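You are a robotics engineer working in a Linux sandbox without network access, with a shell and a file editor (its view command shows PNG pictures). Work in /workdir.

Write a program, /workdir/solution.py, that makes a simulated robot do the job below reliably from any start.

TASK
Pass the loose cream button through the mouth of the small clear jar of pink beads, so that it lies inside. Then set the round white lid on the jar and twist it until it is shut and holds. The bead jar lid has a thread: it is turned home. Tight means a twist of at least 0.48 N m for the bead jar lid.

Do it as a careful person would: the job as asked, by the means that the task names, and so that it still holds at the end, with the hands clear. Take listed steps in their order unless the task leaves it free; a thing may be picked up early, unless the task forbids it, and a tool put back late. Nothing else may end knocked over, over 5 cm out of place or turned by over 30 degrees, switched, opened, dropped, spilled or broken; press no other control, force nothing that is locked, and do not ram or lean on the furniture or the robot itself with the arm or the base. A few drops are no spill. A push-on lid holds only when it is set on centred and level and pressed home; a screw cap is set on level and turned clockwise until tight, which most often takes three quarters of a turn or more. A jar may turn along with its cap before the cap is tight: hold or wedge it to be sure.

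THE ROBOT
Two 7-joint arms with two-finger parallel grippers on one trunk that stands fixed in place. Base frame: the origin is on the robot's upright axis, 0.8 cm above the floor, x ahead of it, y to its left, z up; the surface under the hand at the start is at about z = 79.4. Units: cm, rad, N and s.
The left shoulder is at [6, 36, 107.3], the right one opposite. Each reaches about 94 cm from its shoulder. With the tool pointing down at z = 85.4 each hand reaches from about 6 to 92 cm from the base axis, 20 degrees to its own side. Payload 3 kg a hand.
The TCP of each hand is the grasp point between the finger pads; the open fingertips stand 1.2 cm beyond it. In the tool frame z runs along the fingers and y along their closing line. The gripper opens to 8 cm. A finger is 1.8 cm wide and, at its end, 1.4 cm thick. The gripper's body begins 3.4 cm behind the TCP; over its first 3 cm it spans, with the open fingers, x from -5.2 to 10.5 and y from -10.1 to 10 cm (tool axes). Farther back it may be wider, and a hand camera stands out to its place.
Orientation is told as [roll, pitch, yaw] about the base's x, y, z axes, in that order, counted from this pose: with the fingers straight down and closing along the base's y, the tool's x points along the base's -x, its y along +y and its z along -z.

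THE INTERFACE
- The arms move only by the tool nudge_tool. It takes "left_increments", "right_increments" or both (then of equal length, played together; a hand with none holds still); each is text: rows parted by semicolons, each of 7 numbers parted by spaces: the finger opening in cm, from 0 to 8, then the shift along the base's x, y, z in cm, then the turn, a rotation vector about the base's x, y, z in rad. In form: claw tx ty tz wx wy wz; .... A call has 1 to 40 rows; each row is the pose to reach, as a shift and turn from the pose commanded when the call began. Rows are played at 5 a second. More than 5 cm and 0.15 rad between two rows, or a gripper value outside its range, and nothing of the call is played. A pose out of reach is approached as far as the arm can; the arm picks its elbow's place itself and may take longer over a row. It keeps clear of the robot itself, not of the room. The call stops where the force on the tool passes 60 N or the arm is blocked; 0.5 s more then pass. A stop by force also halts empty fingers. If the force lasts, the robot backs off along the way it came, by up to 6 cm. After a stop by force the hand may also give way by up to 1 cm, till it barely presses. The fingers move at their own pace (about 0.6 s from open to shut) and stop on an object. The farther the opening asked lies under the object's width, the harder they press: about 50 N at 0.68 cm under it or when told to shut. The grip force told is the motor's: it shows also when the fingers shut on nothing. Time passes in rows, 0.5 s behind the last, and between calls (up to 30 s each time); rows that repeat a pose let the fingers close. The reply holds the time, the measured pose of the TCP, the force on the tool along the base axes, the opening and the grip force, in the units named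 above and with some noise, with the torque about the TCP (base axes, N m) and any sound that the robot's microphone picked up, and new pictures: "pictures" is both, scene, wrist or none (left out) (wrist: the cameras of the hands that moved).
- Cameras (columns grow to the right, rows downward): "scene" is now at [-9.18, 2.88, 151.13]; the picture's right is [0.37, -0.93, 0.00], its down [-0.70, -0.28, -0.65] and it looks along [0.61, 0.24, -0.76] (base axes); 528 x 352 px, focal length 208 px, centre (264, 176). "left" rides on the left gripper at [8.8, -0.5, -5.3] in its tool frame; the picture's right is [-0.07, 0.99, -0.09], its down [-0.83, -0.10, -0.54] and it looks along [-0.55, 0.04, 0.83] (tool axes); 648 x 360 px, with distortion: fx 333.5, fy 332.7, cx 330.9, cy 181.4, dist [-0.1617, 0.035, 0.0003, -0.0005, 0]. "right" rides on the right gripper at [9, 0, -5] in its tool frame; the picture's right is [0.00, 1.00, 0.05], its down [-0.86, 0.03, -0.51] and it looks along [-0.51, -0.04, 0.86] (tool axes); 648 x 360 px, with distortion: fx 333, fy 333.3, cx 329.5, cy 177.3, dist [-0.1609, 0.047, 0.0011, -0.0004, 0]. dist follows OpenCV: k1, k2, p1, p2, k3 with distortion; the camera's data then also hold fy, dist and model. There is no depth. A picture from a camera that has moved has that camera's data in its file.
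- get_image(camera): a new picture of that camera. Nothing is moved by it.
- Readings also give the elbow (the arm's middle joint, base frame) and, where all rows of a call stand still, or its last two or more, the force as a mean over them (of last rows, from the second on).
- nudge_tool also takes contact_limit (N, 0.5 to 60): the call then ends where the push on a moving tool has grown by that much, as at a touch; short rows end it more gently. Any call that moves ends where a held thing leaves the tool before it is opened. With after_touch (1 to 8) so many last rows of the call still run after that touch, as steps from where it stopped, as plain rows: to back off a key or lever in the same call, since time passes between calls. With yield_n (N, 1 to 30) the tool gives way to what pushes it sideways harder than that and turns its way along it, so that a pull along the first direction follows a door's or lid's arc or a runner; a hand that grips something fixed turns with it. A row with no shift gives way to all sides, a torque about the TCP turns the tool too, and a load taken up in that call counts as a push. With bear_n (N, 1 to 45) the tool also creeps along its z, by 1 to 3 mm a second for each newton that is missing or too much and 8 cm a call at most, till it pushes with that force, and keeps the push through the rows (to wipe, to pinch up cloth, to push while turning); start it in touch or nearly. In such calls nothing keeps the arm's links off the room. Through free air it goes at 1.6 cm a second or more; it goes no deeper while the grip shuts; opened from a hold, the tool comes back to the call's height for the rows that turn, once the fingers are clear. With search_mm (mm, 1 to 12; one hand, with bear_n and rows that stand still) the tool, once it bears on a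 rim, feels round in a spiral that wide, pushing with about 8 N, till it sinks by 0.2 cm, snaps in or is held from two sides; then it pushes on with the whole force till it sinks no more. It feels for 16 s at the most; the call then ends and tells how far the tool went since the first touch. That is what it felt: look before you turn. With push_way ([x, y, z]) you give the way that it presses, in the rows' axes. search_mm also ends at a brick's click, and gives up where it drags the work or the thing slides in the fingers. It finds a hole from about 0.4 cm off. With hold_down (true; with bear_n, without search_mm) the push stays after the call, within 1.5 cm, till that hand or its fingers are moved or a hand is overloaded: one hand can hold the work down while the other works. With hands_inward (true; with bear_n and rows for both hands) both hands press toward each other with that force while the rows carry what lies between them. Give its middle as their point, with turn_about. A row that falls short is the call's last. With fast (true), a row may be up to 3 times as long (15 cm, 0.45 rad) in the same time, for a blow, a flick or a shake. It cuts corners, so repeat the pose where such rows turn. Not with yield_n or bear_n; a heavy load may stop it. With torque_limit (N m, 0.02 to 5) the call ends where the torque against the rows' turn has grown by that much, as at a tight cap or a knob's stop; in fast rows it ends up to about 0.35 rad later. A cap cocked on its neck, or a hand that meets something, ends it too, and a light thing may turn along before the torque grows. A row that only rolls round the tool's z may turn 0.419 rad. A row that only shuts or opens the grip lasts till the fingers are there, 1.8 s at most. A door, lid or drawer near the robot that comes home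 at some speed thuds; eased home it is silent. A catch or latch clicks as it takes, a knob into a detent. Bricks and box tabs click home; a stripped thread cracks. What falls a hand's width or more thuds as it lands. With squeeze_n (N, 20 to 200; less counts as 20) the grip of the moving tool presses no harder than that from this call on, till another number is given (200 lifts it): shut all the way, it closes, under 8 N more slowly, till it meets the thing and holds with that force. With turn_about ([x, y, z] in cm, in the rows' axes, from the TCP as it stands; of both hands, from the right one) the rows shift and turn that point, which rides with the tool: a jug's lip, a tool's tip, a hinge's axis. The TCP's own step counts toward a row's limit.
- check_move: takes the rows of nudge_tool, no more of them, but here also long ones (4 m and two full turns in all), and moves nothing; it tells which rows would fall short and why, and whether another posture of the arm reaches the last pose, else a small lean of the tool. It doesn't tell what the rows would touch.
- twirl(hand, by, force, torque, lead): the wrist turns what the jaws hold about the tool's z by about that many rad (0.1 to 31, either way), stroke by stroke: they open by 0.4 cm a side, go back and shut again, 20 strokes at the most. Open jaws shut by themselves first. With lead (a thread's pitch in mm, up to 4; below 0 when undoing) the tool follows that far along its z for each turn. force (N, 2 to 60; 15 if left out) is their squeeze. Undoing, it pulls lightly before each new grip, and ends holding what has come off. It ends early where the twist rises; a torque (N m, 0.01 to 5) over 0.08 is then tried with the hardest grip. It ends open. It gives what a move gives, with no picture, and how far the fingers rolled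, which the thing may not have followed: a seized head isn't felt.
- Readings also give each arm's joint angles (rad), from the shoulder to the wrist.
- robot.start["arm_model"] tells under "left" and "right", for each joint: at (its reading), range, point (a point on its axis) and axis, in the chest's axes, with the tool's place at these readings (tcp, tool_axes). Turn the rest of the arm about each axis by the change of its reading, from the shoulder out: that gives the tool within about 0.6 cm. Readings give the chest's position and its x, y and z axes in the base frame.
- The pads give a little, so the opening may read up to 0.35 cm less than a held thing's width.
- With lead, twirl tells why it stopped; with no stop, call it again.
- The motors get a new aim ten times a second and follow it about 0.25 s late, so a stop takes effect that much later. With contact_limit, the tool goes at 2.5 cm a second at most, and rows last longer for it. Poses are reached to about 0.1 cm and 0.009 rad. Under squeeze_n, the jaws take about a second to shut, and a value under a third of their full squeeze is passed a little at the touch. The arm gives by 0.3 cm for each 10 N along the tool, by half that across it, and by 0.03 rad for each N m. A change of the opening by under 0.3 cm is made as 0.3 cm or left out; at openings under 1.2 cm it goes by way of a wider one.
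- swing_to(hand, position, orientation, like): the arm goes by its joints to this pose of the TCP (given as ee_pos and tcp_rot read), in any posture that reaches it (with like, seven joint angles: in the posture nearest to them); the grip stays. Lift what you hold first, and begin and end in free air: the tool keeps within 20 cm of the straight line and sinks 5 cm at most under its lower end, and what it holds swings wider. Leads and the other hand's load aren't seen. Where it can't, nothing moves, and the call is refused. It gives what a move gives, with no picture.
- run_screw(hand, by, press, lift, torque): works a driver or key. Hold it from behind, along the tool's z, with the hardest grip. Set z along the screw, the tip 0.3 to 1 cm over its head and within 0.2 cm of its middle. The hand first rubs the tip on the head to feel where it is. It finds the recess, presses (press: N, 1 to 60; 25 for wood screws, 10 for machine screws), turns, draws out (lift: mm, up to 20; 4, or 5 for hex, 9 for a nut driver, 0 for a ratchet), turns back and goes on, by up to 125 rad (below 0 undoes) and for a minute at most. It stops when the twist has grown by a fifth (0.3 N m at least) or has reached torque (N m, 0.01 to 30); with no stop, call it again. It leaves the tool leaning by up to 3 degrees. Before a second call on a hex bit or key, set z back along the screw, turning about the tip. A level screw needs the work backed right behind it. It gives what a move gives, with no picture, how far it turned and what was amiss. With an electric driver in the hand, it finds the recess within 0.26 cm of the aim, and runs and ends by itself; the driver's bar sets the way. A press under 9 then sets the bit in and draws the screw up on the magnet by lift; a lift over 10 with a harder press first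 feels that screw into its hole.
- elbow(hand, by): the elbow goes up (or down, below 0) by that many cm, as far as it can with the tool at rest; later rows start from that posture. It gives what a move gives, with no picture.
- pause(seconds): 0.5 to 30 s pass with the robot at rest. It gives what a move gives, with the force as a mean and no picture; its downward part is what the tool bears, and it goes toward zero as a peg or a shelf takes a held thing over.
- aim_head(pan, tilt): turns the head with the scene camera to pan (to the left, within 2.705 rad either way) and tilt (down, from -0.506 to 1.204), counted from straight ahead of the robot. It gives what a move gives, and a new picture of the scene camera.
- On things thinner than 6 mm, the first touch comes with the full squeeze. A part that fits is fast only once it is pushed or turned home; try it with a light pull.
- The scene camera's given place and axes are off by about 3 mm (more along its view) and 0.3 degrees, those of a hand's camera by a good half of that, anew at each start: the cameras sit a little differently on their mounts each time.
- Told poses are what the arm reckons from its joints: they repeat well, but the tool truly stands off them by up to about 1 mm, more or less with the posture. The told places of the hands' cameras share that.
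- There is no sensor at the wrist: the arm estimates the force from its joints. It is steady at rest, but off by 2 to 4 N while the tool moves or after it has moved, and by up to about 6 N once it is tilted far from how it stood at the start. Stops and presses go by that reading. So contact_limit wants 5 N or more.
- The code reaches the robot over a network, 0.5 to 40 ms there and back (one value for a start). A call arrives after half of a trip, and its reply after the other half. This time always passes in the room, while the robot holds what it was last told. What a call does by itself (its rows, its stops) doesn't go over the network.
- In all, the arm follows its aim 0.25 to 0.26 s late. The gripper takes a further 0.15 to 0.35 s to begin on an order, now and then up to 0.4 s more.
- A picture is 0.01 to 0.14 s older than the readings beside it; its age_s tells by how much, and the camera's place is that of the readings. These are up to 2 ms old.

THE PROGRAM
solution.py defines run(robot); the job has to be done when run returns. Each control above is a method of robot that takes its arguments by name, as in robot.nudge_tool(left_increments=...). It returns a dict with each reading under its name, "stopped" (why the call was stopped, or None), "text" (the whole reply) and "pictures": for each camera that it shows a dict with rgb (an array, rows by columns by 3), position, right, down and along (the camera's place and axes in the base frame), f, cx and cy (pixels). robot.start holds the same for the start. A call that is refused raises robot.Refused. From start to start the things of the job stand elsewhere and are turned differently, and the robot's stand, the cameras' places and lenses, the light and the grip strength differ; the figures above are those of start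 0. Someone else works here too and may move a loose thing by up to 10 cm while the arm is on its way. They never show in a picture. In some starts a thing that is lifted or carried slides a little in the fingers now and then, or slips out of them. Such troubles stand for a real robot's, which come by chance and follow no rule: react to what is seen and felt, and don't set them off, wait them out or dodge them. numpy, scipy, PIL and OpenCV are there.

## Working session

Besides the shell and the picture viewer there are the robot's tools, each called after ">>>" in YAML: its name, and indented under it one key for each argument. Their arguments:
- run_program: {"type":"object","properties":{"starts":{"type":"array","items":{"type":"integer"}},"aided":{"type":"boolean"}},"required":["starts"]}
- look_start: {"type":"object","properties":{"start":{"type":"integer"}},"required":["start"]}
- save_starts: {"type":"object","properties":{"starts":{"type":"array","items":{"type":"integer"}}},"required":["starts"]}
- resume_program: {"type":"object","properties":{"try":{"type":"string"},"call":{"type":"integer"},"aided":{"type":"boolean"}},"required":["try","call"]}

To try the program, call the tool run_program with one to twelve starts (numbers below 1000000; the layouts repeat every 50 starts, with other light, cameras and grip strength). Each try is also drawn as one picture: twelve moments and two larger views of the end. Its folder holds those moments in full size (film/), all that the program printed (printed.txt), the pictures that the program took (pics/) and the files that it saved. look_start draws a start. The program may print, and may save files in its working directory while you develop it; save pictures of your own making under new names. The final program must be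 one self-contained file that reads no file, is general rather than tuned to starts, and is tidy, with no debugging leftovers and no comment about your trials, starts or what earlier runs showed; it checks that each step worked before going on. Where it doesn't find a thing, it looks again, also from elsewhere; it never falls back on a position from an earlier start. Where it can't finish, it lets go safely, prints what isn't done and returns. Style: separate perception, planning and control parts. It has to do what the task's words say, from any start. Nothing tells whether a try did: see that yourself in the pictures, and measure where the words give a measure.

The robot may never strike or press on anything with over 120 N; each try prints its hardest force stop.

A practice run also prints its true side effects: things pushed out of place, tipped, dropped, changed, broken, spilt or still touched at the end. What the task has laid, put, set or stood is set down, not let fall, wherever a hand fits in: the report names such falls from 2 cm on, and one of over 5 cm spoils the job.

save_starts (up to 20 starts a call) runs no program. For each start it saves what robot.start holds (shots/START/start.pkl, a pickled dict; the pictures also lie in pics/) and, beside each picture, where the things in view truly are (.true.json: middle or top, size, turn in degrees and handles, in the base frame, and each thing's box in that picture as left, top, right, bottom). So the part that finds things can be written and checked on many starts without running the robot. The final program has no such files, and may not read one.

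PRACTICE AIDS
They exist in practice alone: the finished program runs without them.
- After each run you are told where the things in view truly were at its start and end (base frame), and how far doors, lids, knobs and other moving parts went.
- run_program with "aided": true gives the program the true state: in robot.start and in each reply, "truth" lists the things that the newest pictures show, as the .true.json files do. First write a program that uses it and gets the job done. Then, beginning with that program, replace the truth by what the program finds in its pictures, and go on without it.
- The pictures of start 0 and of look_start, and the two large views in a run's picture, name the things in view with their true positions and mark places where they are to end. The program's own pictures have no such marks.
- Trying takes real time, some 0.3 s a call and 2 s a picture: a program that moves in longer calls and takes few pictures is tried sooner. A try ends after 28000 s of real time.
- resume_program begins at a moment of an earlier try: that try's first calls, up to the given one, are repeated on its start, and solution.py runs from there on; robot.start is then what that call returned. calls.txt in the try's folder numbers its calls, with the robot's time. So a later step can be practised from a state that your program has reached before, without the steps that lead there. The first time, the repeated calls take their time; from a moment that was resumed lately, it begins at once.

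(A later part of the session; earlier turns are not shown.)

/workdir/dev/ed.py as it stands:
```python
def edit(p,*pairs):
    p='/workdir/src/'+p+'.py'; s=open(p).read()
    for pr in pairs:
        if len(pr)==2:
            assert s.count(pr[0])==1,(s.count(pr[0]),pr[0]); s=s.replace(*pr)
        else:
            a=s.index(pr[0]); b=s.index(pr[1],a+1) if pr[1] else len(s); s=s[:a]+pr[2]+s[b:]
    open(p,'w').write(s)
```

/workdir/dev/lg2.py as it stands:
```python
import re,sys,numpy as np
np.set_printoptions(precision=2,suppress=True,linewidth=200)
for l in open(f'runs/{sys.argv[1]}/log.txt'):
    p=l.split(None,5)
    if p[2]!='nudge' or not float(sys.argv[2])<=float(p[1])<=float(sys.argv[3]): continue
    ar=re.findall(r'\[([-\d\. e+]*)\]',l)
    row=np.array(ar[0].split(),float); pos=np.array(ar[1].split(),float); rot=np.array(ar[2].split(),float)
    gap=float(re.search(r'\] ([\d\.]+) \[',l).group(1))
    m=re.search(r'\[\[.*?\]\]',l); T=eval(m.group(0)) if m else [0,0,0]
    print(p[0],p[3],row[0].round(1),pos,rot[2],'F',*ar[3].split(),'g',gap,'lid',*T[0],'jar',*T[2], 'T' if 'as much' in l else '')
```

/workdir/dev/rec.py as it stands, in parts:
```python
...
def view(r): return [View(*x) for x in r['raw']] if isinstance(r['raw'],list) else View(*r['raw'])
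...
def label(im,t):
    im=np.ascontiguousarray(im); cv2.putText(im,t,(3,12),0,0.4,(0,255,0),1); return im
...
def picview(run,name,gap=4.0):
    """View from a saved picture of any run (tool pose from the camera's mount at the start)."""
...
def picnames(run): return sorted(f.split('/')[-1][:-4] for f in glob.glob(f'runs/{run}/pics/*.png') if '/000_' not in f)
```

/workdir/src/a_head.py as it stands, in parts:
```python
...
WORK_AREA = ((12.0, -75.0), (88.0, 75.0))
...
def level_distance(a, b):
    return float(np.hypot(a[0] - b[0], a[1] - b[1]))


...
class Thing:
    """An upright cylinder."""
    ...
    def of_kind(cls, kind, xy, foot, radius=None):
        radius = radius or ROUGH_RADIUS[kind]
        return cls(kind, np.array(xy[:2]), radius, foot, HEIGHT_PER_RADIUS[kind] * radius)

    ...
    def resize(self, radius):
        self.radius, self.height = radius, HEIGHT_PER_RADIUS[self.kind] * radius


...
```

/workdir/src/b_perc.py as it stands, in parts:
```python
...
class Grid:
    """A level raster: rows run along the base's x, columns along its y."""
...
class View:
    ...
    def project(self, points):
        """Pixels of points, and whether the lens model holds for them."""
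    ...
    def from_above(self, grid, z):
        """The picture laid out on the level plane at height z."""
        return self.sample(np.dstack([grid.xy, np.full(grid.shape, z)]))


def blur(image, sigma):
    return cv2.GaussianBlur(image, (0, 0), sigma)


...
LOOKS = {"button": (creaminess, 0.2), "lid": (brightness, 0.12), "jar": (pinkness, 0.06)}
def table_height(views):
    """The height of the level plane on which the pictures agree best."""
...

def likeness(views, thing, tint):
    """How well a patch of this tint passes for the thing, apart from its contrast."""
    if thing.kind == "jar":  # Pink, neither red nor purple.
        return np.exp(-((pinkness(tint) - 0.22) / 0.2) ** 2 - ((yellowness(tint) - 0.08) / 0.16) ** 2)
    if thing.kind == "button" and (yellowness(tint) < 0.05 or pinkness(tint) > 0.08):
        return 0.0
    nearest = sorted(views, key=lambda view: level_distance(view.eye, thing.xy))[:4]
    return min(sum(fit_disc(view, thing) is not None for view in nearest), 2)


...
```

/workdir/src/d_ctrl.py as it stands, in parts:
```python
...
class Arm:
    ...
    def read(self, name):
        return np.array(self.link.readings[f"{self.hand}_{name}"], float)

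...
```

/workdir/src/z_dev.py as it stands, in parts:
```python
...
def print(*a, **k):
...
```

```bash
cd /workdir; python dev/lg2.py 039_start209 108 128 | cut -c1-70; python - <<'E'
exec(open('dev/rec.py').read())
run='039_start209'; out=[]
for k in picnames(run)[14:60]:
    v=picview(run,k); px,ok=v.project(np.array([54.9,34.3,70.9]))
    if ok and 30<px[0]<618 and 30<px[1]<330 and int(k[:3])>88:
        im=cv2.imread(f'runs/{run}/pics/{k}.png'); x,y=px.astype(int)
        out.append(label(cv2.resize(im[y-30:y+30,x-30:x+30],None,fx=3.5,fy=3.5,interpolation=cv2.INTER_CUBIC),k+' z%.0f'%(v.eye[2]-69.8)))
out=(out+[out[0]*0]*12)[:12]
cv2.imwrite('view/edge.png',np.vstack([np.hstack(out[:6]),np.hstack(out[6:])]))
E
python dev/slips.py '0[23]*' 2>/dev/null | tail -40 | cut -c1-170
```

```text
80 l 0.0 [54.1  43.38 71.17] 1.35 F -1. 0.9 -0.8 g 1.91 lid 53.4 -11.4
83 l 0.0 [55.32 28.4  80.71] 1.19 F -0.1 1.4 -1.3 g 0.0 lid 53.4 -11.4
84 l 0.0 [55.33 28.41 80.71] 1.19 F -0.3 1.2 -2. g 0.0 lid 53.4 -11.4 
85 l 0.0 [55.33 28.41 80.71] 1.19 F -0.3 1.1 -2. g 0.0 lid 53.4 -11.4 
86 l 0.4 [55.33 28.41 80.71] 1.19 F -0.2 1.3 -2. g 0.4 lid 53.4 -11.4 
87 l 0.8 [55.33 28.41 80.71] 1.19 F -0.3 1.2 -1.9 g 0.79 lid 53.4 -11.
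90 l 0.8 [57.2   5.42 80.89] 0.94 F 0.9 0. -3.4 g 0.79 lid 53.4 -11.4 
97 l 0.8 [52.1  -0.84 80.8 ] -1.45 F -0.5 -0.9 -1.3 g 0.79 lid 53.4 -1
028_start50 B L L
028_start8 B L L
029_start55 B(SLIP t12 up7 far10) L L(slide -0.0/0.3 t62)(SLIP t64 up9 far0)
029_start58 B(SLIP t2 up9 far3) B L L L
029_start59 B L
029_start61 B(SLIP t9 up9 far16) L L L L
030_start55 B L L L L L B(SLIP t0 up0 far0) L L L L L L
030_start59 B L L(SLIP t8 up3 far17) L L L
031_start110 B L L
031_start115 B L L
031_start116 B L L
031_start121 B(SLIP t3 up10 far15) B L L
031_start122 B L L
031_start123 B L L L L L
031_start124 B L L
033_start123
034_start14
035_start123 B(SLIP t2 up9 far4) B L L
035_start126 B L L
035_start128 B L L
035_start129 B L L
035_start131 B(SLIP t4 up10 far17) L L
035_start132 B(SLIP t8 up10 far20) L L
035_start134 B L L
035_start135 B(SLIP t3 up10 far7) B L(SLIP t3 up9 far17) L(SLIP t6 up9 far18) L L B(SLIP t4 up9 far0) L(SLIP t6 up9 far4) L(SLIP t8 up9 far2) L L B(SLIP t0 up0 far0) L(SL
036_start135
037_start135 B L L L L L L L
037_start157 B L L L L L B(SLIP t0 up0 far0) L L(SLIP t2 up2 far1) L L
037_start162 B L L B(SLIP t0 up0 far0) L L L L
037_start169 B(SLIP t10 up9 far37) L L L L
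039_start209 B(SLIP t3 up10 far15)
039_start213 B L L
039_start218 B L(slide 0.5/-0.1 t4) L L
039_start219 B L L
039_start220 B L L
039_start222 B L L
039_start225 B L L
039_start227 B L L
039_start230 B L L
039_start233 B(SLIP t3 up10 far11) B L L
```

View /workdir/view/edge.png

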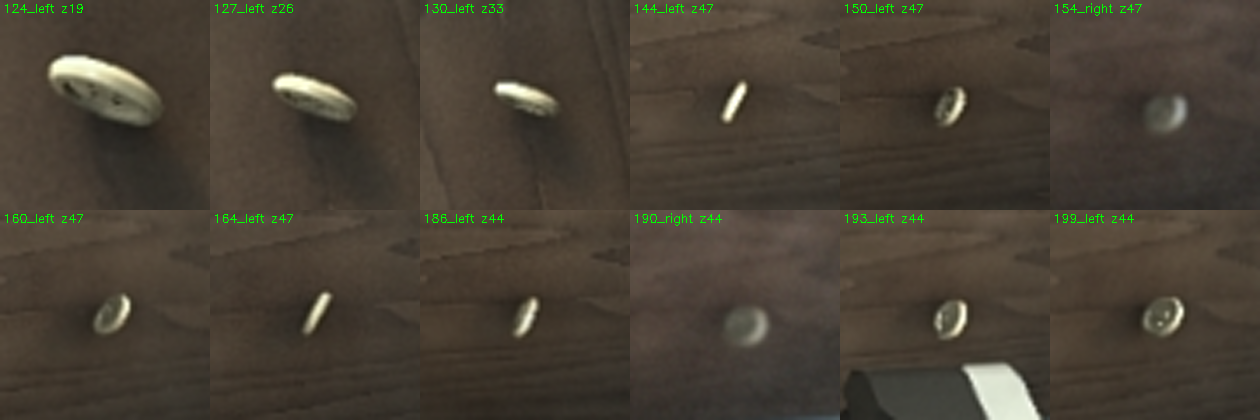

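```bash
cd /workdir && python - <<'E'
exec(open('/workdir/dev/ed.py').read())
edit('b_perc',("def likeness(views, thing, tint):",'''def find_bars(view, grid, disc):
    """Light patches that look like a disc standing on its edge, as (xy, the way its faces look)."""
    colours, seen = view.from_above(grid, disc.foot + disc.radius)
    cover = np.ones((int(3 * disc.radius / grid.step) | 1,) * 2, np.uint8)
    contrast = cv2.morphologyEx(blur(LOOKS[disc.kind][0](colours), 0.8), cv2.MORPH_TOPHAT, cover) * seen
    bars = []
    for outline in cv2.findContours(np.uint8(contrast > 0.55), cv2.RETR_EXTERNAL, cv2.CHAIN_APPROX_NONE)[0]:
        points = np.float32(grid.xy[outline[:, 0, 1], outline[:, 0, 0]])
        xy, sides, angle = cv2.minAreaRect(points)
        width, length = sorted(sides)
        if (0.75 < length / (2 * disc.radius) < 1.2 and 0.5 * disc.height < width < 0.7 * length
                and cv2.contourArea(points) > 0.5 * width * length):
            around = np.abs(np.linalg.norm(grid.xy - xy, axis=2) - 1.3 * disc.radius - 0.5) < 0.3
            if np.mean(seen[around] & (contrast[around] < 0.4)) > 0.9:
                bars.append((np.array(xy), np.radians(angle + 90 * (sides[0] > sides[1]))))
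    return bars


def likeness(views, thing, tint):'''))
E
cat > dev/t13.py <<'E'
exec(open('dev/rec.py').read())
run='039_start209'; b=Thing.of_kind('button',(54.9,34.3),69.85,1.0)
for k in picnames(run)[14:45]:
    v=picview(run,k,8 if int(k[:3])>135 else .8); px,ok=v.project(np.array([54.9,34.3,70.9]))
    if ok and 30<px[0]<618 and 30<px[1]<330 and int(k[:3])>88:
        print(k,v.eye,[(xy,round(a%np.pi,2)) for xy,a in find_bars(v,Grid.around(b.xy,15,0.1),b)])
g=Grid(*WORK_AREA,0.1)
for d in sorted(glob.glob('runs/03[89]_*')):
    run=d[5:]; n=picnames(run)[:8]; vs=[picview(run,k,8) for k in n]; t=table_height(vs)-0.27
    t0=time.time(); out=[]
    for kind in('button','lid'):
        m=Thing.of_kind(kind,(0,0),t); xs=[xy for v in vs for xy,_ in find_bars(v,g,m)]
        out.append((len(xs),{tuple(np.round(xy).astype(int)):sum(level_distance(xy,o)<0.8 for o in xs) for xy in xs if sum(level_distance(xy,o)<0.8 for o in xs)>1}))
    print(run,out,round(time.time()-t0,1))
E
python dev/t13.py
```

```text
124_left [55.26 28.43 89.24] [(array([54.88, 34.76]), 0.91)]
127_left [55.37 28.42 95.87] [(array([54.85, 34.73]), 1.04)]
130_left [ 55.36  28.47 102.85] [(array([54.82, 34.68]), 0.98)]
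144_left [ 35.96  46.91 116.92] [(array([54.67, 34.09]), 1.11)]
150_left [ 35.97  20.17 117.03] [(array([54.8 , 34.52]), 0.93)]
154_right [ 35.99 -10.01 116.96] [(array([55.09, 35.61]), 1.43)]
160_left [ 54.01   7.09 117.  ] []
164_left [ 54.04  34.77 117.  ] [(array([54.65, 34.25]), 1.11)]
186_left [ 26.87  37.03 113.92] [(array([54.8 , 34.25]), 1.25)]
190_right [ 27.03 -20.09 113.92] [(array([55.37, 35.92]), 1.72)]
193_left [ 27.02   9.99 114.  ] []
199_left [ 44.93  -2.99 114.  ] [(array([54.92, 35.1 ]), 0.98)]
206_left [ 45.02  24.87 113.99] [(array([54.79, 34.44]), 0.98)]
038_start200 [(26, {(65, -16): 5, (62, -19): 5, (61, -12): 2, (59, -14): 3, (62, -18): 5, (62, -13): 3, (59, -16): 4, (59, -15): 5, (65, -15): 5, (62, -12): 3}), (6, {(87, -55): 2, (87, -56): 2})] 2.8
038_start201 [(31, {(83, -50): 2, (61, -20): 6, (58, -22): 4, (58, -18): 6, (56, -20): 7, (58, -17): 6, (56, -19): 7, (59, -17): 3}), (4, {(74, -50): 2, (74, -51): 2})] 3.3
038_start202 [(22, {(82, -55): 2, (60, -18): 4, (60, -13): 5, (57, -15): 6, (56, -16): 4, (62, -15): 2, (56, -15): 6, (81, -55): 2, (60, -12): 5, (59, -13): 5}), (1, {})] 2.6
038_start203 [(32, {(61, 74): 2, (48, -69): 2, (42, -28): 4, (40, -30): 5, (40, -25): 5, (37, -28): 5, (58, 62): 2, (67, -53): 2, (40, -24): 2, (39, -25): 6, (37, -27): 5}), (9, {(49, -50): 2, (48, -57): 2, (49, -58): 2})] 3.0
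038_start204 [(18, {(38, -52): 4, (35, -55): 4, (35, -50): 3, (32, -52): 2, (78, -16): 2, (78, -17): 2, (35, -49): 4, (79, -16): 2}), (1, {})] 2.4
038_start206 [(18, {(54, -18): 6, (54, -13): 3, (56, -16): 3, (51, -16): 4, (53, -18): 6}), (1, {})] 2.8
038_start207 [(20, {(62, -19): 5, (59, -22): 6, (56, -19): 5, (59, -17): 4, (61, -19): 5, (57, -19): 5, (59, -21): 6}), (4, {})] 2.7
038_start209 [(37, {(55, -11): 7, (53, -13): 7, (52, -8): 3, (50, -10): 2, (78, -59): 4, (56, -11): 7, (53, -9): 5, (51, -12): 5, (77, -60): 4, (52, -9): 4, (50, -11): 5, (53, -14): 7, (54, -9): 5, (54, -14): 7, (51, -11): 6, (53, -8): 4, (77, -59): 4}), (12, {(71, -34): 2, (71, -32): 2, (72, -33): 3, (71, -33): 3})] 3.6
038_start213 [(24, {(52, -20): 4, (55, -16): 5, (52, -14): 6, (52, -19): 4, (49, -16): 5, (55, -17): 5, (52, -13): 6, (50, -16): 5}), (2, {})] 3.1
038_start217 [(25, {(71, -57): 2, (53, -9): 4, (51, -6): 5, (51, -11): 5, (48, -9): 5, (50, -12): 5, (47, -8): 4, (50, -6): 5}), (2, {})] 2.9
039_start209 [(34, {(55, -11): 7, (53, -13): 7, (52, -8): 3, (50, -10): 2, (78, -59): 4, (56, -11): 7, (53, -9): 4, (51, -12): 5, (77, -60): 4, (52, -9): 4, (50, -11): 5, (53, -14): 7, (54, -9): 4, (54, -14): 7, (51, -11): 6, (53, -8): 3, (77, -59): 4}), (11, {(71, -33): 3, (71, -32): 2, (72, -33): 3})] 3.2
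039_start213 [(24, {(52, -20): 4, (55, -16): 4, (52, -14): 5, (52, -19): 4, (49, -16): 5, (55, -17): 5, (53, -20): 4, (50, -16): 5, (52, -13): 5}), (2, {})] 2.8
039_start218 [(24, {(58, -17): 6, (60, -15): 5, (58, -13): 2, (56, -15): 4, (55, -14): 3, (58, -12): 2, (56, -14): 5}), (7, {(72, -35): 2, (72, -34): 2})] 3.0
039_start219 [(20, {(72, -60): 3, (64, -13): 3, (61, -16): 4, (61, -11): 4, (58, -13): 4, (64, -14): 3, (59, -13): 4, (72, -61): 3}), (1, {})] 2.7
039_start220 [(22, {(67, -11): 6, (65, -13): 6, (65, -8): 5, (68, -11): 6, (65, -9): 5, (62, -11): 4, (63, -11): 4}), (6, {(75, -27): 2, (76, -28): 2})] 3.1
039_start222 [(29, {(50, -16): 6, (48, -19): 6, (48, -14): 6, (45, -16): 5, (51, -17): 6, (47, -13): 5, (51, -16): 6}), (4, {(66, -44): 2})] 3.6
039_start225 [(32, {(51, -15): 4, (49, -17): 7, (48, -18): 7, (49, -13): 3, (49, -18): 7, (46, -15): 4, (48, -13): 3, (47, -15): 4}), (9, {(63, -50): 2, (64, -50): 2})] 3.5
039_start227 [(26, {(60, -29): 6, (58, -32): 6, (58, -26): 5, (65, -70): 3, (57, -26): 5, (55, -29): 4, (61, -29): 6, (55, -28): 3, (65, -69): 3}), (2, {})] 2.9
039_start230 [(20, {(75, -57): 2, (56, -13): 5, (53, -10): 6, (53, -11): 6, (56, -8): 2, (75, -56): 2, (56, -14): 5}), (3, {})] 3.0
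039_start233 [(26, {(55, -22): 6, (53, -19): 5, (53, -25): 5, (52, -19): 6, (56, -22): 6, (52, -18): 3, (50, -21): 2, (52, -24): 5, (50, -22): 3}), (4, {})] 3.3
```

```bash
cd /workdir && ls && wc -l src/*.py && cat build.sh && cat src/a_head.py
```

```text
build.sh
dev
pics
runs
shots
solution.py
src
src_bak_026
src_bak_030
src_bak_035
start0
view
  184 src/a_head.py
  371 src/b_perc.py
  236 src/c_plan.py
  681 src/d_ctrl.py
  134 src/z_dev.py
 1606 total
#!/bin/bash
# ./build.sh dev | final
cd /workdir
if [ "$1" = final ]; then cat src/a_head.py src/b_perc.py src/c_plan.py src/d_ctrl.py | grep -v '# DEV$' > solution.py
else cat src/a_head.py src/b_perc.py src/c_plan.py src/d_ctrl.py src/z_dev.py > solution.py; fi
python -c "import solution" && wc -l solution.py; rm -rf __pycache__
"""Put the cream button into the bead jar, then screw the white lid on tight.

The hands' cameras find the things. One hand lets the button in at the jar's
mouth, one seats the lid and turns it home; then one hand holds the jar from
the side while the other tightens the lid against a measured twist.

Units are cm, rad, N and N m, in the robot's base frame. The file has four
parts: geometry, perception, planning and control.
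"""
from dataclasses import dataclass, field, replace
from functools import partial
from itertools import chain, product

import cv2
import numpy as np
from scipy import ndimage, optimize
from scipy.spatial.transform import Rotation

# =============================================================================
# Geometry
# =============================================================================

UP = np.array([0.0, 0.0, 1.0])
FINGERS_DOWN = np.diag([-1.0, 1.0, -1.0])
FINGERTIP = 1.2                 # beyond the TCP
PAD_HALF_WIDTH = 0.9
WIDE_OPEN = 8.0
WORK_AREA = ((12.0, -75.0), (88.0, 75.0))
BARE_STRIP = (6.0, 28.0)        # half the depth and width of the table's bare part
CROSSING_HEIGHT = 9.5           # above the table; clears the jar wherever it stands
LID_GRIP_DEPTH = 0.9            # of the fingertips below the lid's top
PAD_GIVE = 0.13                 # a held thing is this much wider than the opening reads
NECK_DEPTH = 0.23               # of its radius: a centred lid sinks this far over the neck unturned
SEATED_DEPTH = 0.165            # of its radius: a lid that is cocked on the rim lies less deep
SEATING_PLAY = 0.13             # between the spots at which the lid is tried on the neck
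TURN_HOME = 4.4                 # nearly three quarters of a turn; the rest is done with the jar held
TWIST_STROKE = 0.36             # turn of the tightening hand in one grip
TWIST_ENOUGH = 0.6              # the 0.48 N m asked for, and the error of the reading
TWIST_AIM = 0.75
ATTEMPTS = 20                   # at each step
LOOK_HEIGHTS = (19, 26, 33)     # of a camera above the table; the lowest that will do is used
GRASP_LEANS = (0.0, 0.18, 0.35, 0.5, 0.65)
SURVEY_SHIFTS = ((0, 0, 0), (6, 5, -5), (-3, -5, -8))

# Rough radii, used until a thing has been measured.
ROUGH_RADIUS = {"button": 1.1, "lid": 2.65, "jar": 2.65}
# Heights as multiples of the thing's radius; the jar is as wide as its lid.
HEIGHT_PER_RADIUS = {"button": 0.3, "lid": 0.46, "jar": 2.52}


def heading(angle):
    return np.array([np.cos(angle), np.sin(angle), 0.0])


def spokes(count):
    """Level unit vectors, evenly spread round the circle."""
    return np.array([heading(2 * np.pi * k / count) for k in range(count)])


def at(xy, z):
    return np.array([xy[0], xy[1], z])


def level_distance(a, b):
    return float(np.hypot(a[0] - b[0], a[1] - b[1]))


@dataclass(frozen=True)
class Pose:
    """A tool pose whose closing line is level.

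    yaw is not wrapped, so it also tells which way round the wrist has gone.
    lean tips the tool about the closing line; above 0 the camera rises.
    """
    position: np.ndarray
    yaw: float
    lean: float = 0.0

    @classmethod
    def placing(cls, tool_point, target, yaw, lean=0.0):
        """The pose that puts a point of the tool frame at `target`."""
        pose = cls(np.array(target, float), yaw, lean)
        return pose.shifted(-pose.axes @ tool_point)

    @property
    def axes(self):
        return Rotation.from_euler("yz", [self.lean, self.yaw]).as_matrix() @ FINGERS_DOWN

    @property
    def fingertip_height(self):
        return self.position[2] - FINGERTIP * np.cos(self.lean) - PAD_HALF_WIDTH * abs(np.sin(self.lean))

    def shifted(self, shift):
        return replace(self, position=self.position + shift)

    def at_height(self, z):
        return replace(self, position=at(self.position, z))

    def to_base(self, tool_points):
        return self.position + np.asarray(tool_points) @ self.axes.T

    def steps_to(self, goal, stride, turn):
        """Evenly spaced poses from here to `goal`, without this one."""
        shift, yaw, lean = goal.position - self.position, goal.yaw - self.yaw, goal.lean - self.lean
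        count = int(np.ceil(max(np.linalg.norm(shift) / stride, np.hypot(yaw, lean) / turn, 1)))
        return [Pose(self.position + part * shift, self.yaw + part * yaw, self.lean + part * lean)
                for part in np.arange(1, count + 1) / count]


@dataclass
class Thing:
    """An upright cylinder."""
    kind: str
    xy: np.ndarray
    radius: float
    foot: float
    height: float

    @classmethod
    def of_kind(cls, kind, xy, foot, radius=None):
        radius = radius or ROUGH_RADIUS[kind]
        return cls(kind, np.array(xy[:2]), radius, foot, HEIGHT_PER_RADIUS[kind] * radius)

    @property
    def top(self):
        return self.foot + self.height

    @property
    def opening(self):
        """How far the fingers open to go round the thing."""
        return min(2 * self.radius + 1.8, WIDE_OPEN)

    def resize(self, radius):
        self.radius, self.height = radius, HEIGHT_PER_RADIUS[self.kind] * radius


@dataclass
class Scene:
    """What is known of the table and of the things on it."""
    table: float = None
    button: Thing = None
    lid: Thing = None
    jar: Thing = None
    middle: np.ndarray = None                   # of the bare part of the table
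    glasses: list = field(default_factory=list)
    lost: list = field(default_factory=list)    # things, at places where they were not found
    lid_seated: bool = False

    @property
    def jar_is_covered(self):
        return self.lid.foot > self.table + self.jar.height / 2

    def lose(self, thing):
        """Forget where a thing is, but not its size."""
        self.lost.append(thing)
        setattr(self, thing.kind, None)

    def misses(self, kind):
        return [thing for thing in self.lost if thing.kind == kind]

    def models(self, kind):
        """What to look for when a thing's place is not known; a lost lid may lie on the jar."""
        misses = self.misses(kind)
        on_table = replace(misses[-1], foot=self.table) if misses else Thing.of_kind(kind, (0, 0), self.table)
        if kind != "lid" or not misses:
            return [on_table]
        if self.lid_seated:
            return [misses[-1]]
        rim = self.table + HEIGHT_PER_RADIUS["jar"] * on_table.radius
        return [on_table, replace(on_table, foot=rim - NECK_DEPTH * on_table.radius / 2)]

    def shift_level(self, by):
        """Correct the height of the table and of the things whose height is reckoned from it."""
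        self.table += by
        for thing in (self.button, self.lid, self.jar):
            thing.foot += by

    def obstacles(self):
        return [thing for thing in (self.button, self.lid, self.jar, *self.glasses) if thing]

    def beside(self, thing):
        """The obstacles other than the thing itself and what it lies on or in."""
        return [other for other in self.obstacles()
                if level_distance(other.xy, thing.xy) > max(other.radius, thing.radius)]
```

```bash
cd /workdir && cat src/b_perc.py
```

```text
# =============================================================================
# Perception
# =============================================================================

class Grid:
    """A level raster: rows run along the base's x, columns along its y."""

    def __init__(self, low, high, step):
        self.low, self.step = np.array(low, float), step
        xs, ys = (np.arange(a, b + step / 2, step) for a, b in zip(low, high))
        self.xy = np.stack(np.meshgrid(xs, ys, indexing="ij"), -1)
        self.shape = self.xy.shape[:2]

    @classmethod
    def around(cls, xy, half, step):
        return cls(np.array(xy[:2]) - half, np.array(xy[:2]) + half, step)

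    def peaks(self, score, least, apart):
        """Local maxima above `least` as (value, cell), the best first."""
        top = ndimage.maximum_filter(score, 2 * int(apart / self.step) + 1)
        cells = zip(*np.nonzero((score == top) & (score > least)))
        return sorted(((float(score[c]), c) for c in cells), reverse=True)


class View:
    """One picture of a hand's camera, with the camera's pose and lens."""

    def __init__(self, picture, tcp, tool_axes, gap):
        self.image = np.log(picture["rgb"].astype(np.float32) + 8.0)
        self.eye = np.array(picture["position"], float)
        self.axes = np.array([picture[k] for k in ("right", "down", "along")], float)
        self.focal = np.array([picture["f"], picture.get("fy", picture["f"])])
        self.centre = np.array([picture["cx"], picture["cy"]]) - 0.5
        self.dist = picture.get("dist", np.zeros(5))
        self.free = np.ones(self.image.shape[:2], np.uint8)  # 0 where a finger is
        outline = ((-0.15, 1.4), (1.6, 1.4), (-0.15, -2.0), (3.0, -2.0), (3.0, -3.5))
        for side in (-1, 1):
            corners = [(x, side * (gap / 2 + y), z) for x in (-1.1, 1.1) for y, z in outline]
            pixels, _ = self.project(tcp + np.array(corners) @ tool_axes.T)
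            cv2.fillConvexPoly(self.free, cv2.convexHull(pixels.astype(np.int32)), 0)

    def project(self, points):
        """Pixels of points, and whether the lens model holds for them."""
        local = (points - self.eye) @ self.axes.T
        depth = np.maximum(local[..., 2], 0.1)
        x, y = local[..., 0] / depth, local[..., 1] / depth
        in_front = (local[..., 2] > 0.1) & (x * x + y * y < 2.2)
        r2 = np.minimum(x * x + y * y, 2.2)
        k1, k2, p1, p2, k3 = self.dist
        radial = 1 + r2 * (k1 + r2 * (k2 + r2 * k3))
        u = x * radial + 2 * p1 * x * y + p2 * (r2 + 2 * x * x)
        v = y * radial + 2 * p2 * x * y + p1 * (r2 + 2 * y * y)
        return np.stack([u, v], -1) * self.focal + self.centre, in_front

    def sample(self, points):
        """Log colours at a 2-D array of points, and which of them are seen."""
        pixels, in_front = self.project(points)
        pixels = np.clip(pixels, -9999, 9999).astype(np.float32)
        colours = cv2.remap(self.image, pixels, None, cv2.INTER_LINEAR,
                            borderMode=cv2.BORDER_REPLICATE)
        return colours, in_front & (cv2.remap(self.free, pixels, None, cv2.INTER_NEAREST) > 0)

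    def from_above(self, grid, z):
        """The picture laid out on the level plane at height z."""
        return self.sample(np.dstack([grid.xy, np.full(grid.shape, z)]))


def blur(image, sigma):
    return cv2.GaussianBlur(image, (0, 0), sigma)


def brightness(colours):
    return colours.mean(-1)


def pinkness(colours):
    return colours @ np.float32([1.0, -1.3, 0.3])


def yellowness(colours):
    return colours @ np.float32([0.5, 0.5, -1.0])


def creaminess(colours):
    return brightness(colours) + yellowness(colours) - pinkness(colours)


# What sets each thing off from its surroundings, and by how much at least.
LOOKS = {"button": (creaminess, 0.2), "lid": (brightness, 0.12), "jar": (pinkness, 0.06)}


def table_height(views):
    """The height of the level plane on which the pictures agree best."""
    def agreement(z, step):
        grid = Grid(*WORK_AREA, step)
        total, squares, count = (np.zeros(grid.shape) for _ in range(3))
        for view in views:
            colours, seen = view.from_above(grid, z)
            grey = brightness(colours)
            detail = np.tanh((blur(grey, 0.8) - blur(grey, 2.5)) / 0.03) * seen
            total += detail
            squares += detail ** 2
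            count += seen
        return (total ** 2 - squares).sum() / max((squares * (count - 1)).sum(), 1e-6)

    rough = max(np.arange(60.0, 96.0, 1.5), key=lambda z: agreement(z, 1.0))
    heights = rough + np.arange(-1.8, 1.9, 0.3)
    scores = np.array([agreement(z, 0.4) for z in heights])
    weights = np.maximum(scores - np.sort(scores)[-5], 1e-9)
    return float(heights @ weights / weights.sum())


def mosaic(views, grid, z):
    """The mean of the pictures on a level plane, and where any of them sees."""
    total, count = np.zeros(grid.shape + (3,), np.float32), np.zeros(grid.shape, np.float32)
    for view in views:
        colours, seen = view.from_above(grid, z)
        shared = seen & (count > 0)
        if shared.sum() > 200:  # Even out exposure and colour cast.
            colours = colours + np.median(total[shared] / count[shared, None] - colours[shared], 0)
        total += colours * seen[..., None]
        count += seen
    return total / np.maximum(count, 1)[..., None], count > 0


def speckle(views, grid, z):
    """How much the brightness varies in every direction at the scale of a bead, from 0 to 0.5."""
    total, count = np.zeros(grid.shape), np.zeros(grid.shape)
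    for view in views:
        colours, seen = view.from_above(grid, z)
        seen = ndimage.binary_erosion(seen, iterations=int(0.4 / grid.step))
        dx, dy = np.gradient(blur(brightness(colours), 0.15 / grid.step), grid.step)
        weight = seen / (dx * dx + dy * dy + 0.1)  # Strong edges count no more than weak ones.
        xx, xy, yy = (blur(weight * part, 0.35 / grid.step) for part in (dx * dx, dx * dy, dy * dy))
        total += (xx + yy) / 2 - np.hypot((xx - yy) / 2, xy)
        count += blur(seen.astype(float), 0.35 / grid.step)
    return total / np.maximum(count, 0.1)


def blob_score(values, seen, grid, radius):
    """By how much a round patch exceeds its surroundings on nearly all sides."""
    inner, outer = 0.6 * radius, 1.25 * radius + 0.35
    values = np.where(seen, values, np.nan)

    def shifted(offset):
        return ndimage.shift(values, -offset[:2] / grid.step, order=0, cval=np.nan)

    steps = [np.minimum(values, shifted(inner * way)) - shifted(outer * way) for way in spokes(16)]
    return np.sort(np.nan_to_num(steps), 0)[1:6].mean(0)


def find_blobs(views, grid, model):
    """Patches that look like `model`, the best first, as (score, xy, tint).

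    The tint is the patch's colour against the whitest part of the pictures.
    """
    channel, least = LOOKS[model.kind]
    z = model.foot + 0.3 * model.height if model.kind == "jar" else model.top
    colours, seen = mosaic(views, grid, z)
    if not seen.any():
        return []
    values = blur(channel(colours), 0.1 * model.radius / grid.step + 0.5)
    if model.kind == "jar":  # The table may be as pink as the beads, and the button may lie on them.
        cover = cv2.getStructuringElement(cv2.MORPH_ELLIPSE, (2 * int(1.6 / grid.step) + 1,) * 2)
        values = cv2.morphologyEx(values + speckle(views, grid, z), cv2.MORPH_CLOSE, cover)
    score = blob_score(values, seen, grid, model.radius)
    shades = colours[seen]
    white = np.median(shades[brightness(shades) >= np.percentile(brightness(shades), 97)], 0)
    tint = blur(colours, 0.3 * model.radius / grid.step) - white
    blobs = []
    for value, cell in grid.peaks(score, least, 3.0):
        near = np.linalg.norm(grid.xy - grid.xy[cell], axis=2) < model.radius
        blobs.append((value, grid.xy[near & (score > 0.7 * value)].mean(0), tint[cell]))
    return blobs


def find_bars(view, grid, disc):
    """Light patches that look like a disc standing on its edge, as (xy, the way its faces look)."""
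    colours, seen = view.from_above(grid, disc.foot + disc.radius)
    cover = np.ones((int(3 * disc.radius / grid.step) | 1,) * 2, np.uint8)
    contrast = cv2.morphologyEx(blur(LOOKS[disc.kind][0](colours), 0.8), cv2.MORPH_TOPHAT, cover) * seen
    bars = []
    for outline in cv2.findContours(np.uint8(contrast > 0.55), cv2.RETR_EXTERNAL, cv2.CHAIN_APPROX_NONE)[0]:
        points = np.float32(grid.xy[outline[:, 0, 1], outline[:, 0, 0]])
        xy, sides, angle = cv2.minAreaRect(points)
        width, length = sorted(sides)
        if (0.75 < length / (2 * disc.radius) < 1.2 and 0.5 * disc.height < width < 0.7 * length
                and cv2.contourArea(points) > 0.5 * width * length):
            around = np.abs(np.linalg.norm(grid.xy - xy, axis=2) - 1.3 * disc.radius - 0.5) < 0.3
            if np.mean(seen[around] & (contrast[around] < 0.4)) > 0.9:
                bars.append((np.array(xy), np.radians(angle + 90 * (sides[0] > sides[1]))))
    return bars


def likeness(views, thing, tint):
    """How well a patch of this tint passes for the thing, apart from its contrast."""
    if thing.kind == "jar":  # Pink, neither red nor purple.
        return np.exp(-((pinkness(tint) - 0.22) / 0.2) ** 2 - ((yellowness(tint) - 0.08) / 0.16) ** 2)
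    if thing.kind == "button" and (yellowness(tint) < 0.05 or pinkness(tint) > 0.08):
        return 0.0
    nearest = sorted(views, key=lambda view: level_distance(view.eye, thing.xy))[:4]
    return min(sum(fit_disc(view, thing) is not None for view in nearest), 2)


def find_anywhere(views, models, away_from, misses):
    """The thing at its likeliest place in the work area, or None.

    Places where it has been sought in vain count less.
    """
    best, found = 0.0, None
    for model in models:
        for score, xy, tint in find_blobs(views, Grid(*WORK_AREA, 0.2), model)[:8]:
            if all(level_distance(xy, other.xy) > other.radius + 0.5 for other in away_from):
                thing = replace(model, xy=xy)
                doubt = 0.4 ** sum(level_distance(xy, miss.xy) < 2.0 for miss in misses)
                rating = score * doubt * likeness(views, thing, tint)
                if rating > best:
                    best, found = rating, thing
    return found if best > 0.01 else None


def find_near(view, thing, within):
    """Where the thing shows within so many cm of its known place, or None."""
    grid = Grid.around(thing.xy, within + 2 * thing.radius + 1, 0.1)
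    places = [xy for _, xy, _ in find_blobs([view], grid, thing) if level_distance(xy, thing.xy) < within]
    if thing.kind == "jar":
        return places[0] if places else None
    for xy in (*places, thing.xy):  # In the hand's shadow a disc may show by its edge only.
        disc = fit_disc(view, replace(thing, xy=xy))
        if disc:
            return disc[0]
    return None


def fit_disc(view, thing):
    """Centre and radius of a light disc's top face; None if no disc is there."""
    xy, radius = thing.xy, thing.radius
    channel = LOOKS[thing.kind][0]
    pixel = np.linalg.norm(at(xy, thing.top) - view.eye) / view.focal[0]
    for spread in (0.4, 0.2):
        ways = spokes(72)
        # Only the edge that faces away from the camera stands against the background.
        ways = ways[ways[:, :2] @ (view.eye[:2] - xy) < 1.3 * radius]
        radii = radius * np.linspace(1 - spread, 1 + spread, 81)
        colours, seen = view.sample(at(xy, thing.top) + ways[:, None] * radii[:, None])
        sigma = max(3.0, 0.7 * pixel / (radii[1] - radii[0]))
        fall = -ndimage.gaussian_filter1d(np.exp(channel(colours)), sigma, axis=1, order=1, mode="nearest")
        edge = (xy + ways[:, :2] * radii[fall.argmax(1), None])[seen.all(1)]
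        if len(edge) < 24:
            return None
        fit = optimize.least_squares(lambda c: np.linalg.norm(edge - c[:2], axis=1) - c[2],
                                     [*xy, radius], loss="cauchy", f_scale=0.04)
        xy, radius = fit.x[:2], float(fit.x[2])
        if abs(radius / thing.radius - 1) > 0.22:
            return None
    return (xy, radius) if np.mean(np.abs(fit.fun) < 0.03 + 0.015 * radius) > 0.75 else None


def fit_mouth(view, jar):
    """Centre of the concentric rings that the jar's rim shows from above, or None."""
    rings = spokes(90)[:, None] * np.arange(0.68 * jar.radius, 1.04 * jar.radius, 0.02)[:, None]

    def roundness(xy):
        colours, seen = view.sample(rings + at(xy, jar.top))
        fine, broad = (ndimage.gaussian_filter1d(brightness(colours), sigma, axis=1, order=1, mode="nearest")
                       for sigma in (1.3, 6.0))
        profile = (np.tanh((fine - broad) / 0.015) * seen).mean(0)
        return float(np.sqrt((profile ** 2).mean()))

    xy = jar.xy
    for half, step in ((0.8, 0.04), (0.05, 0.01)):
        xy = max(Grid.around(xy, half, step).xy.reshape(-1, 2), key=roundness)
    print("   mouth", round(roundness(xy), 2), np.round(xy - jar.xy, 2))  # DEV
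    return xy if roundness(xy) > 0.17 else None


def fit_outline(view, thing):
    """Exact centre and radius of a thing that is seen from right above, or None."""
    if thing.kind != "jar":
        return fit_disc(view, thing)
    xy = fit_mouth(view, thing)
    return None if xy is None else (xy, thing.radius)


def shows_in_place(view, thing, tolerance):
    """Whether a thing is still at its known place."""
    xy = find_near(view, thing, tolerance + 1.0)
    print("   in place", thing.kind, None if xy is None else xy - thing.xy)  # DEV
    return xy is not None and level_distance(xy, thing.xy) < tolerance


def shows_hollow(view, lid):
    """Whether a lid that is seen from right above lies on its back, with a shade inside its edge."""
    radii = lid.radius * np.linspace(0.6, 1.06, 24)
    colours, _ = view.sample(at(lid.xy, lid.top) + spokes(36)[:, None] * radii[:, None])
    grey = ndimage.gaussian_filter1d(brightness(colours), 1.0, axis=1)
    rise = (grey - np.minimum.accumulate(grey, axis=1)).max(1)
    print("   hollow", round(float(np.median(rise)), 2))  # DEV
    return np.median(rise) > 0.25


def has_shifted(before, after, thing, shift):
    """Whether the lid or the jar has gone by `shift`, either way, between two pictures."""
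    ways, levels = spokes(90), (0.0, 1.0)
    if thing.kind == "jar":  # The lid hides all but the near beads.
        ways, levels = ways[ways[:, :2] @ (before.eye[:2] - thing.xy) > 0], (0.1, 0.3)
    rings = ways[:, None] * thing.radius * np.linspace(0.7, 1.0, 10)[:, None]
    points = np.vstack([rings + at(thing.xy, thing.foot + level * thing.height) for level in levels])
    old, seen_before = before.sample(points)

    def mismatch(offset):
        new, seen = after.sample(points + offset)
        change = brightness(new - old)[seen & seen_before]
        return np.abs(change - np.median(change)).mean() if change.size else np.inf

    print("   shift", thing.kind, ["%.3f" % mismatch(k * shift) for k in (-1, 0, 1)], shift)  # DEV
    return min(mismatch(shift), mismatch(-shift)) < mismatch(0.0)


def shows_button_inside(view, jar, button):
    """Whether a cream patch of the button's size lies on the beads."""
    grid = Grid.around(jar.xy, jar.radius, 0.05)
    colours, seen = view.from_above(grid, jar.foot + 0.5 * jar.height)
    inside = seen & (np.linalg.norm(grid.xy - jar.xy, axis=2) < 0.9 * jar.radius)
    if not inside.any():
        return False
    colours = blur(colours, 2.0)
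    cream = (yellowness(colours) - 2 * pinkness(colours))
    lit = inside & (brightness(colours) > np.percentile(brightness(colours)[inside], 35))
    patch = lit & (cream > np.percentile(cream[lit], 30) + 0.25)
    labels, _ = ndimage.label(ndimage.binary_opening(patch, iterations=2))
    area = max(np.bincount(labels.ravel())[1:], default=0) * grid.step ** 2
    print("   button area", round(area / (np.pi * button.radius ** 2), 2))  # DEV
    return area > 0.25 * np.pi * button.radius ** 2


def find_glasses(views, table):
    """Upright glasses, found by the thin dark circle of their rims."""
    grid = Grid(*WORK_AREA, 0.2)
    kernel = Grid.around((0, 0), 5.6, grid.step).xy
    reach = np.linalg.norm(kernel, axis=2) + 1e-6
    nx, ny = kernel[..., 0] / reach, kernel[..., 1] / reach
    best, size = np.zeros(grid.shape), np.zeros(grid.shape + (2,))
    for height in np.arange(8.0, 12.1, 0.4):
        lines = dark_lines(views, grid, table + height)
        for radius in np.arange(3.3, 5.0, 0.15):
            ring = np.exp(-0.5 * ((reach - radius) / 0.1) ** 2)
            ring /= ring.sum()
            score = sum(cv2.filter2D(part, -1, ring * weight, borderType=cv2.BORDER_CONSTANT)
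                        for part, weight in zip(lines, (nx * nx, 2 * nx * ny, ny * ny)))
            size[score > best] = radius, height
            best = np.maximum(best, score)
    return [Thing("glass", grid.xy[cell], size[cell][0] + 0.4, table, size[cell][1] + 0.6)
            for _, cell in grid.peaks(best, 0.45, 6.0)]


def dark_lines(views, grid, z):
    """Second derivatives of brightness on a level plane, summed over the views."""
    lines, count = np.zeros((3,) + grid.shape, np.float32), np.zeros(grid.shape, np.float32)
    for view in views:
        colours, seen = view.from_above(grid, z)
        seen &= np.linalg.norm(grid.xy - view.eye[:2], axis=2) < 1.2 * (view.eye[2] - z)
        if seen.any():
            grey = blur(brightness(colours), 1.0)
            xx, xy, yy = (cv2.Sobel(grey, -1, k, 2 - k) for k in range(3))
            strength = np.sqrt(xx ** 2 + 2 * xy ** 2 + yy ** 2)
            lines += np.array([xx, xy, yy]) * seen / (strength + 2 * np.median(strength[seen]) + 1e-6)
            count += seen
    return lines / np.sqrt(np.maximum(count, 2))
```

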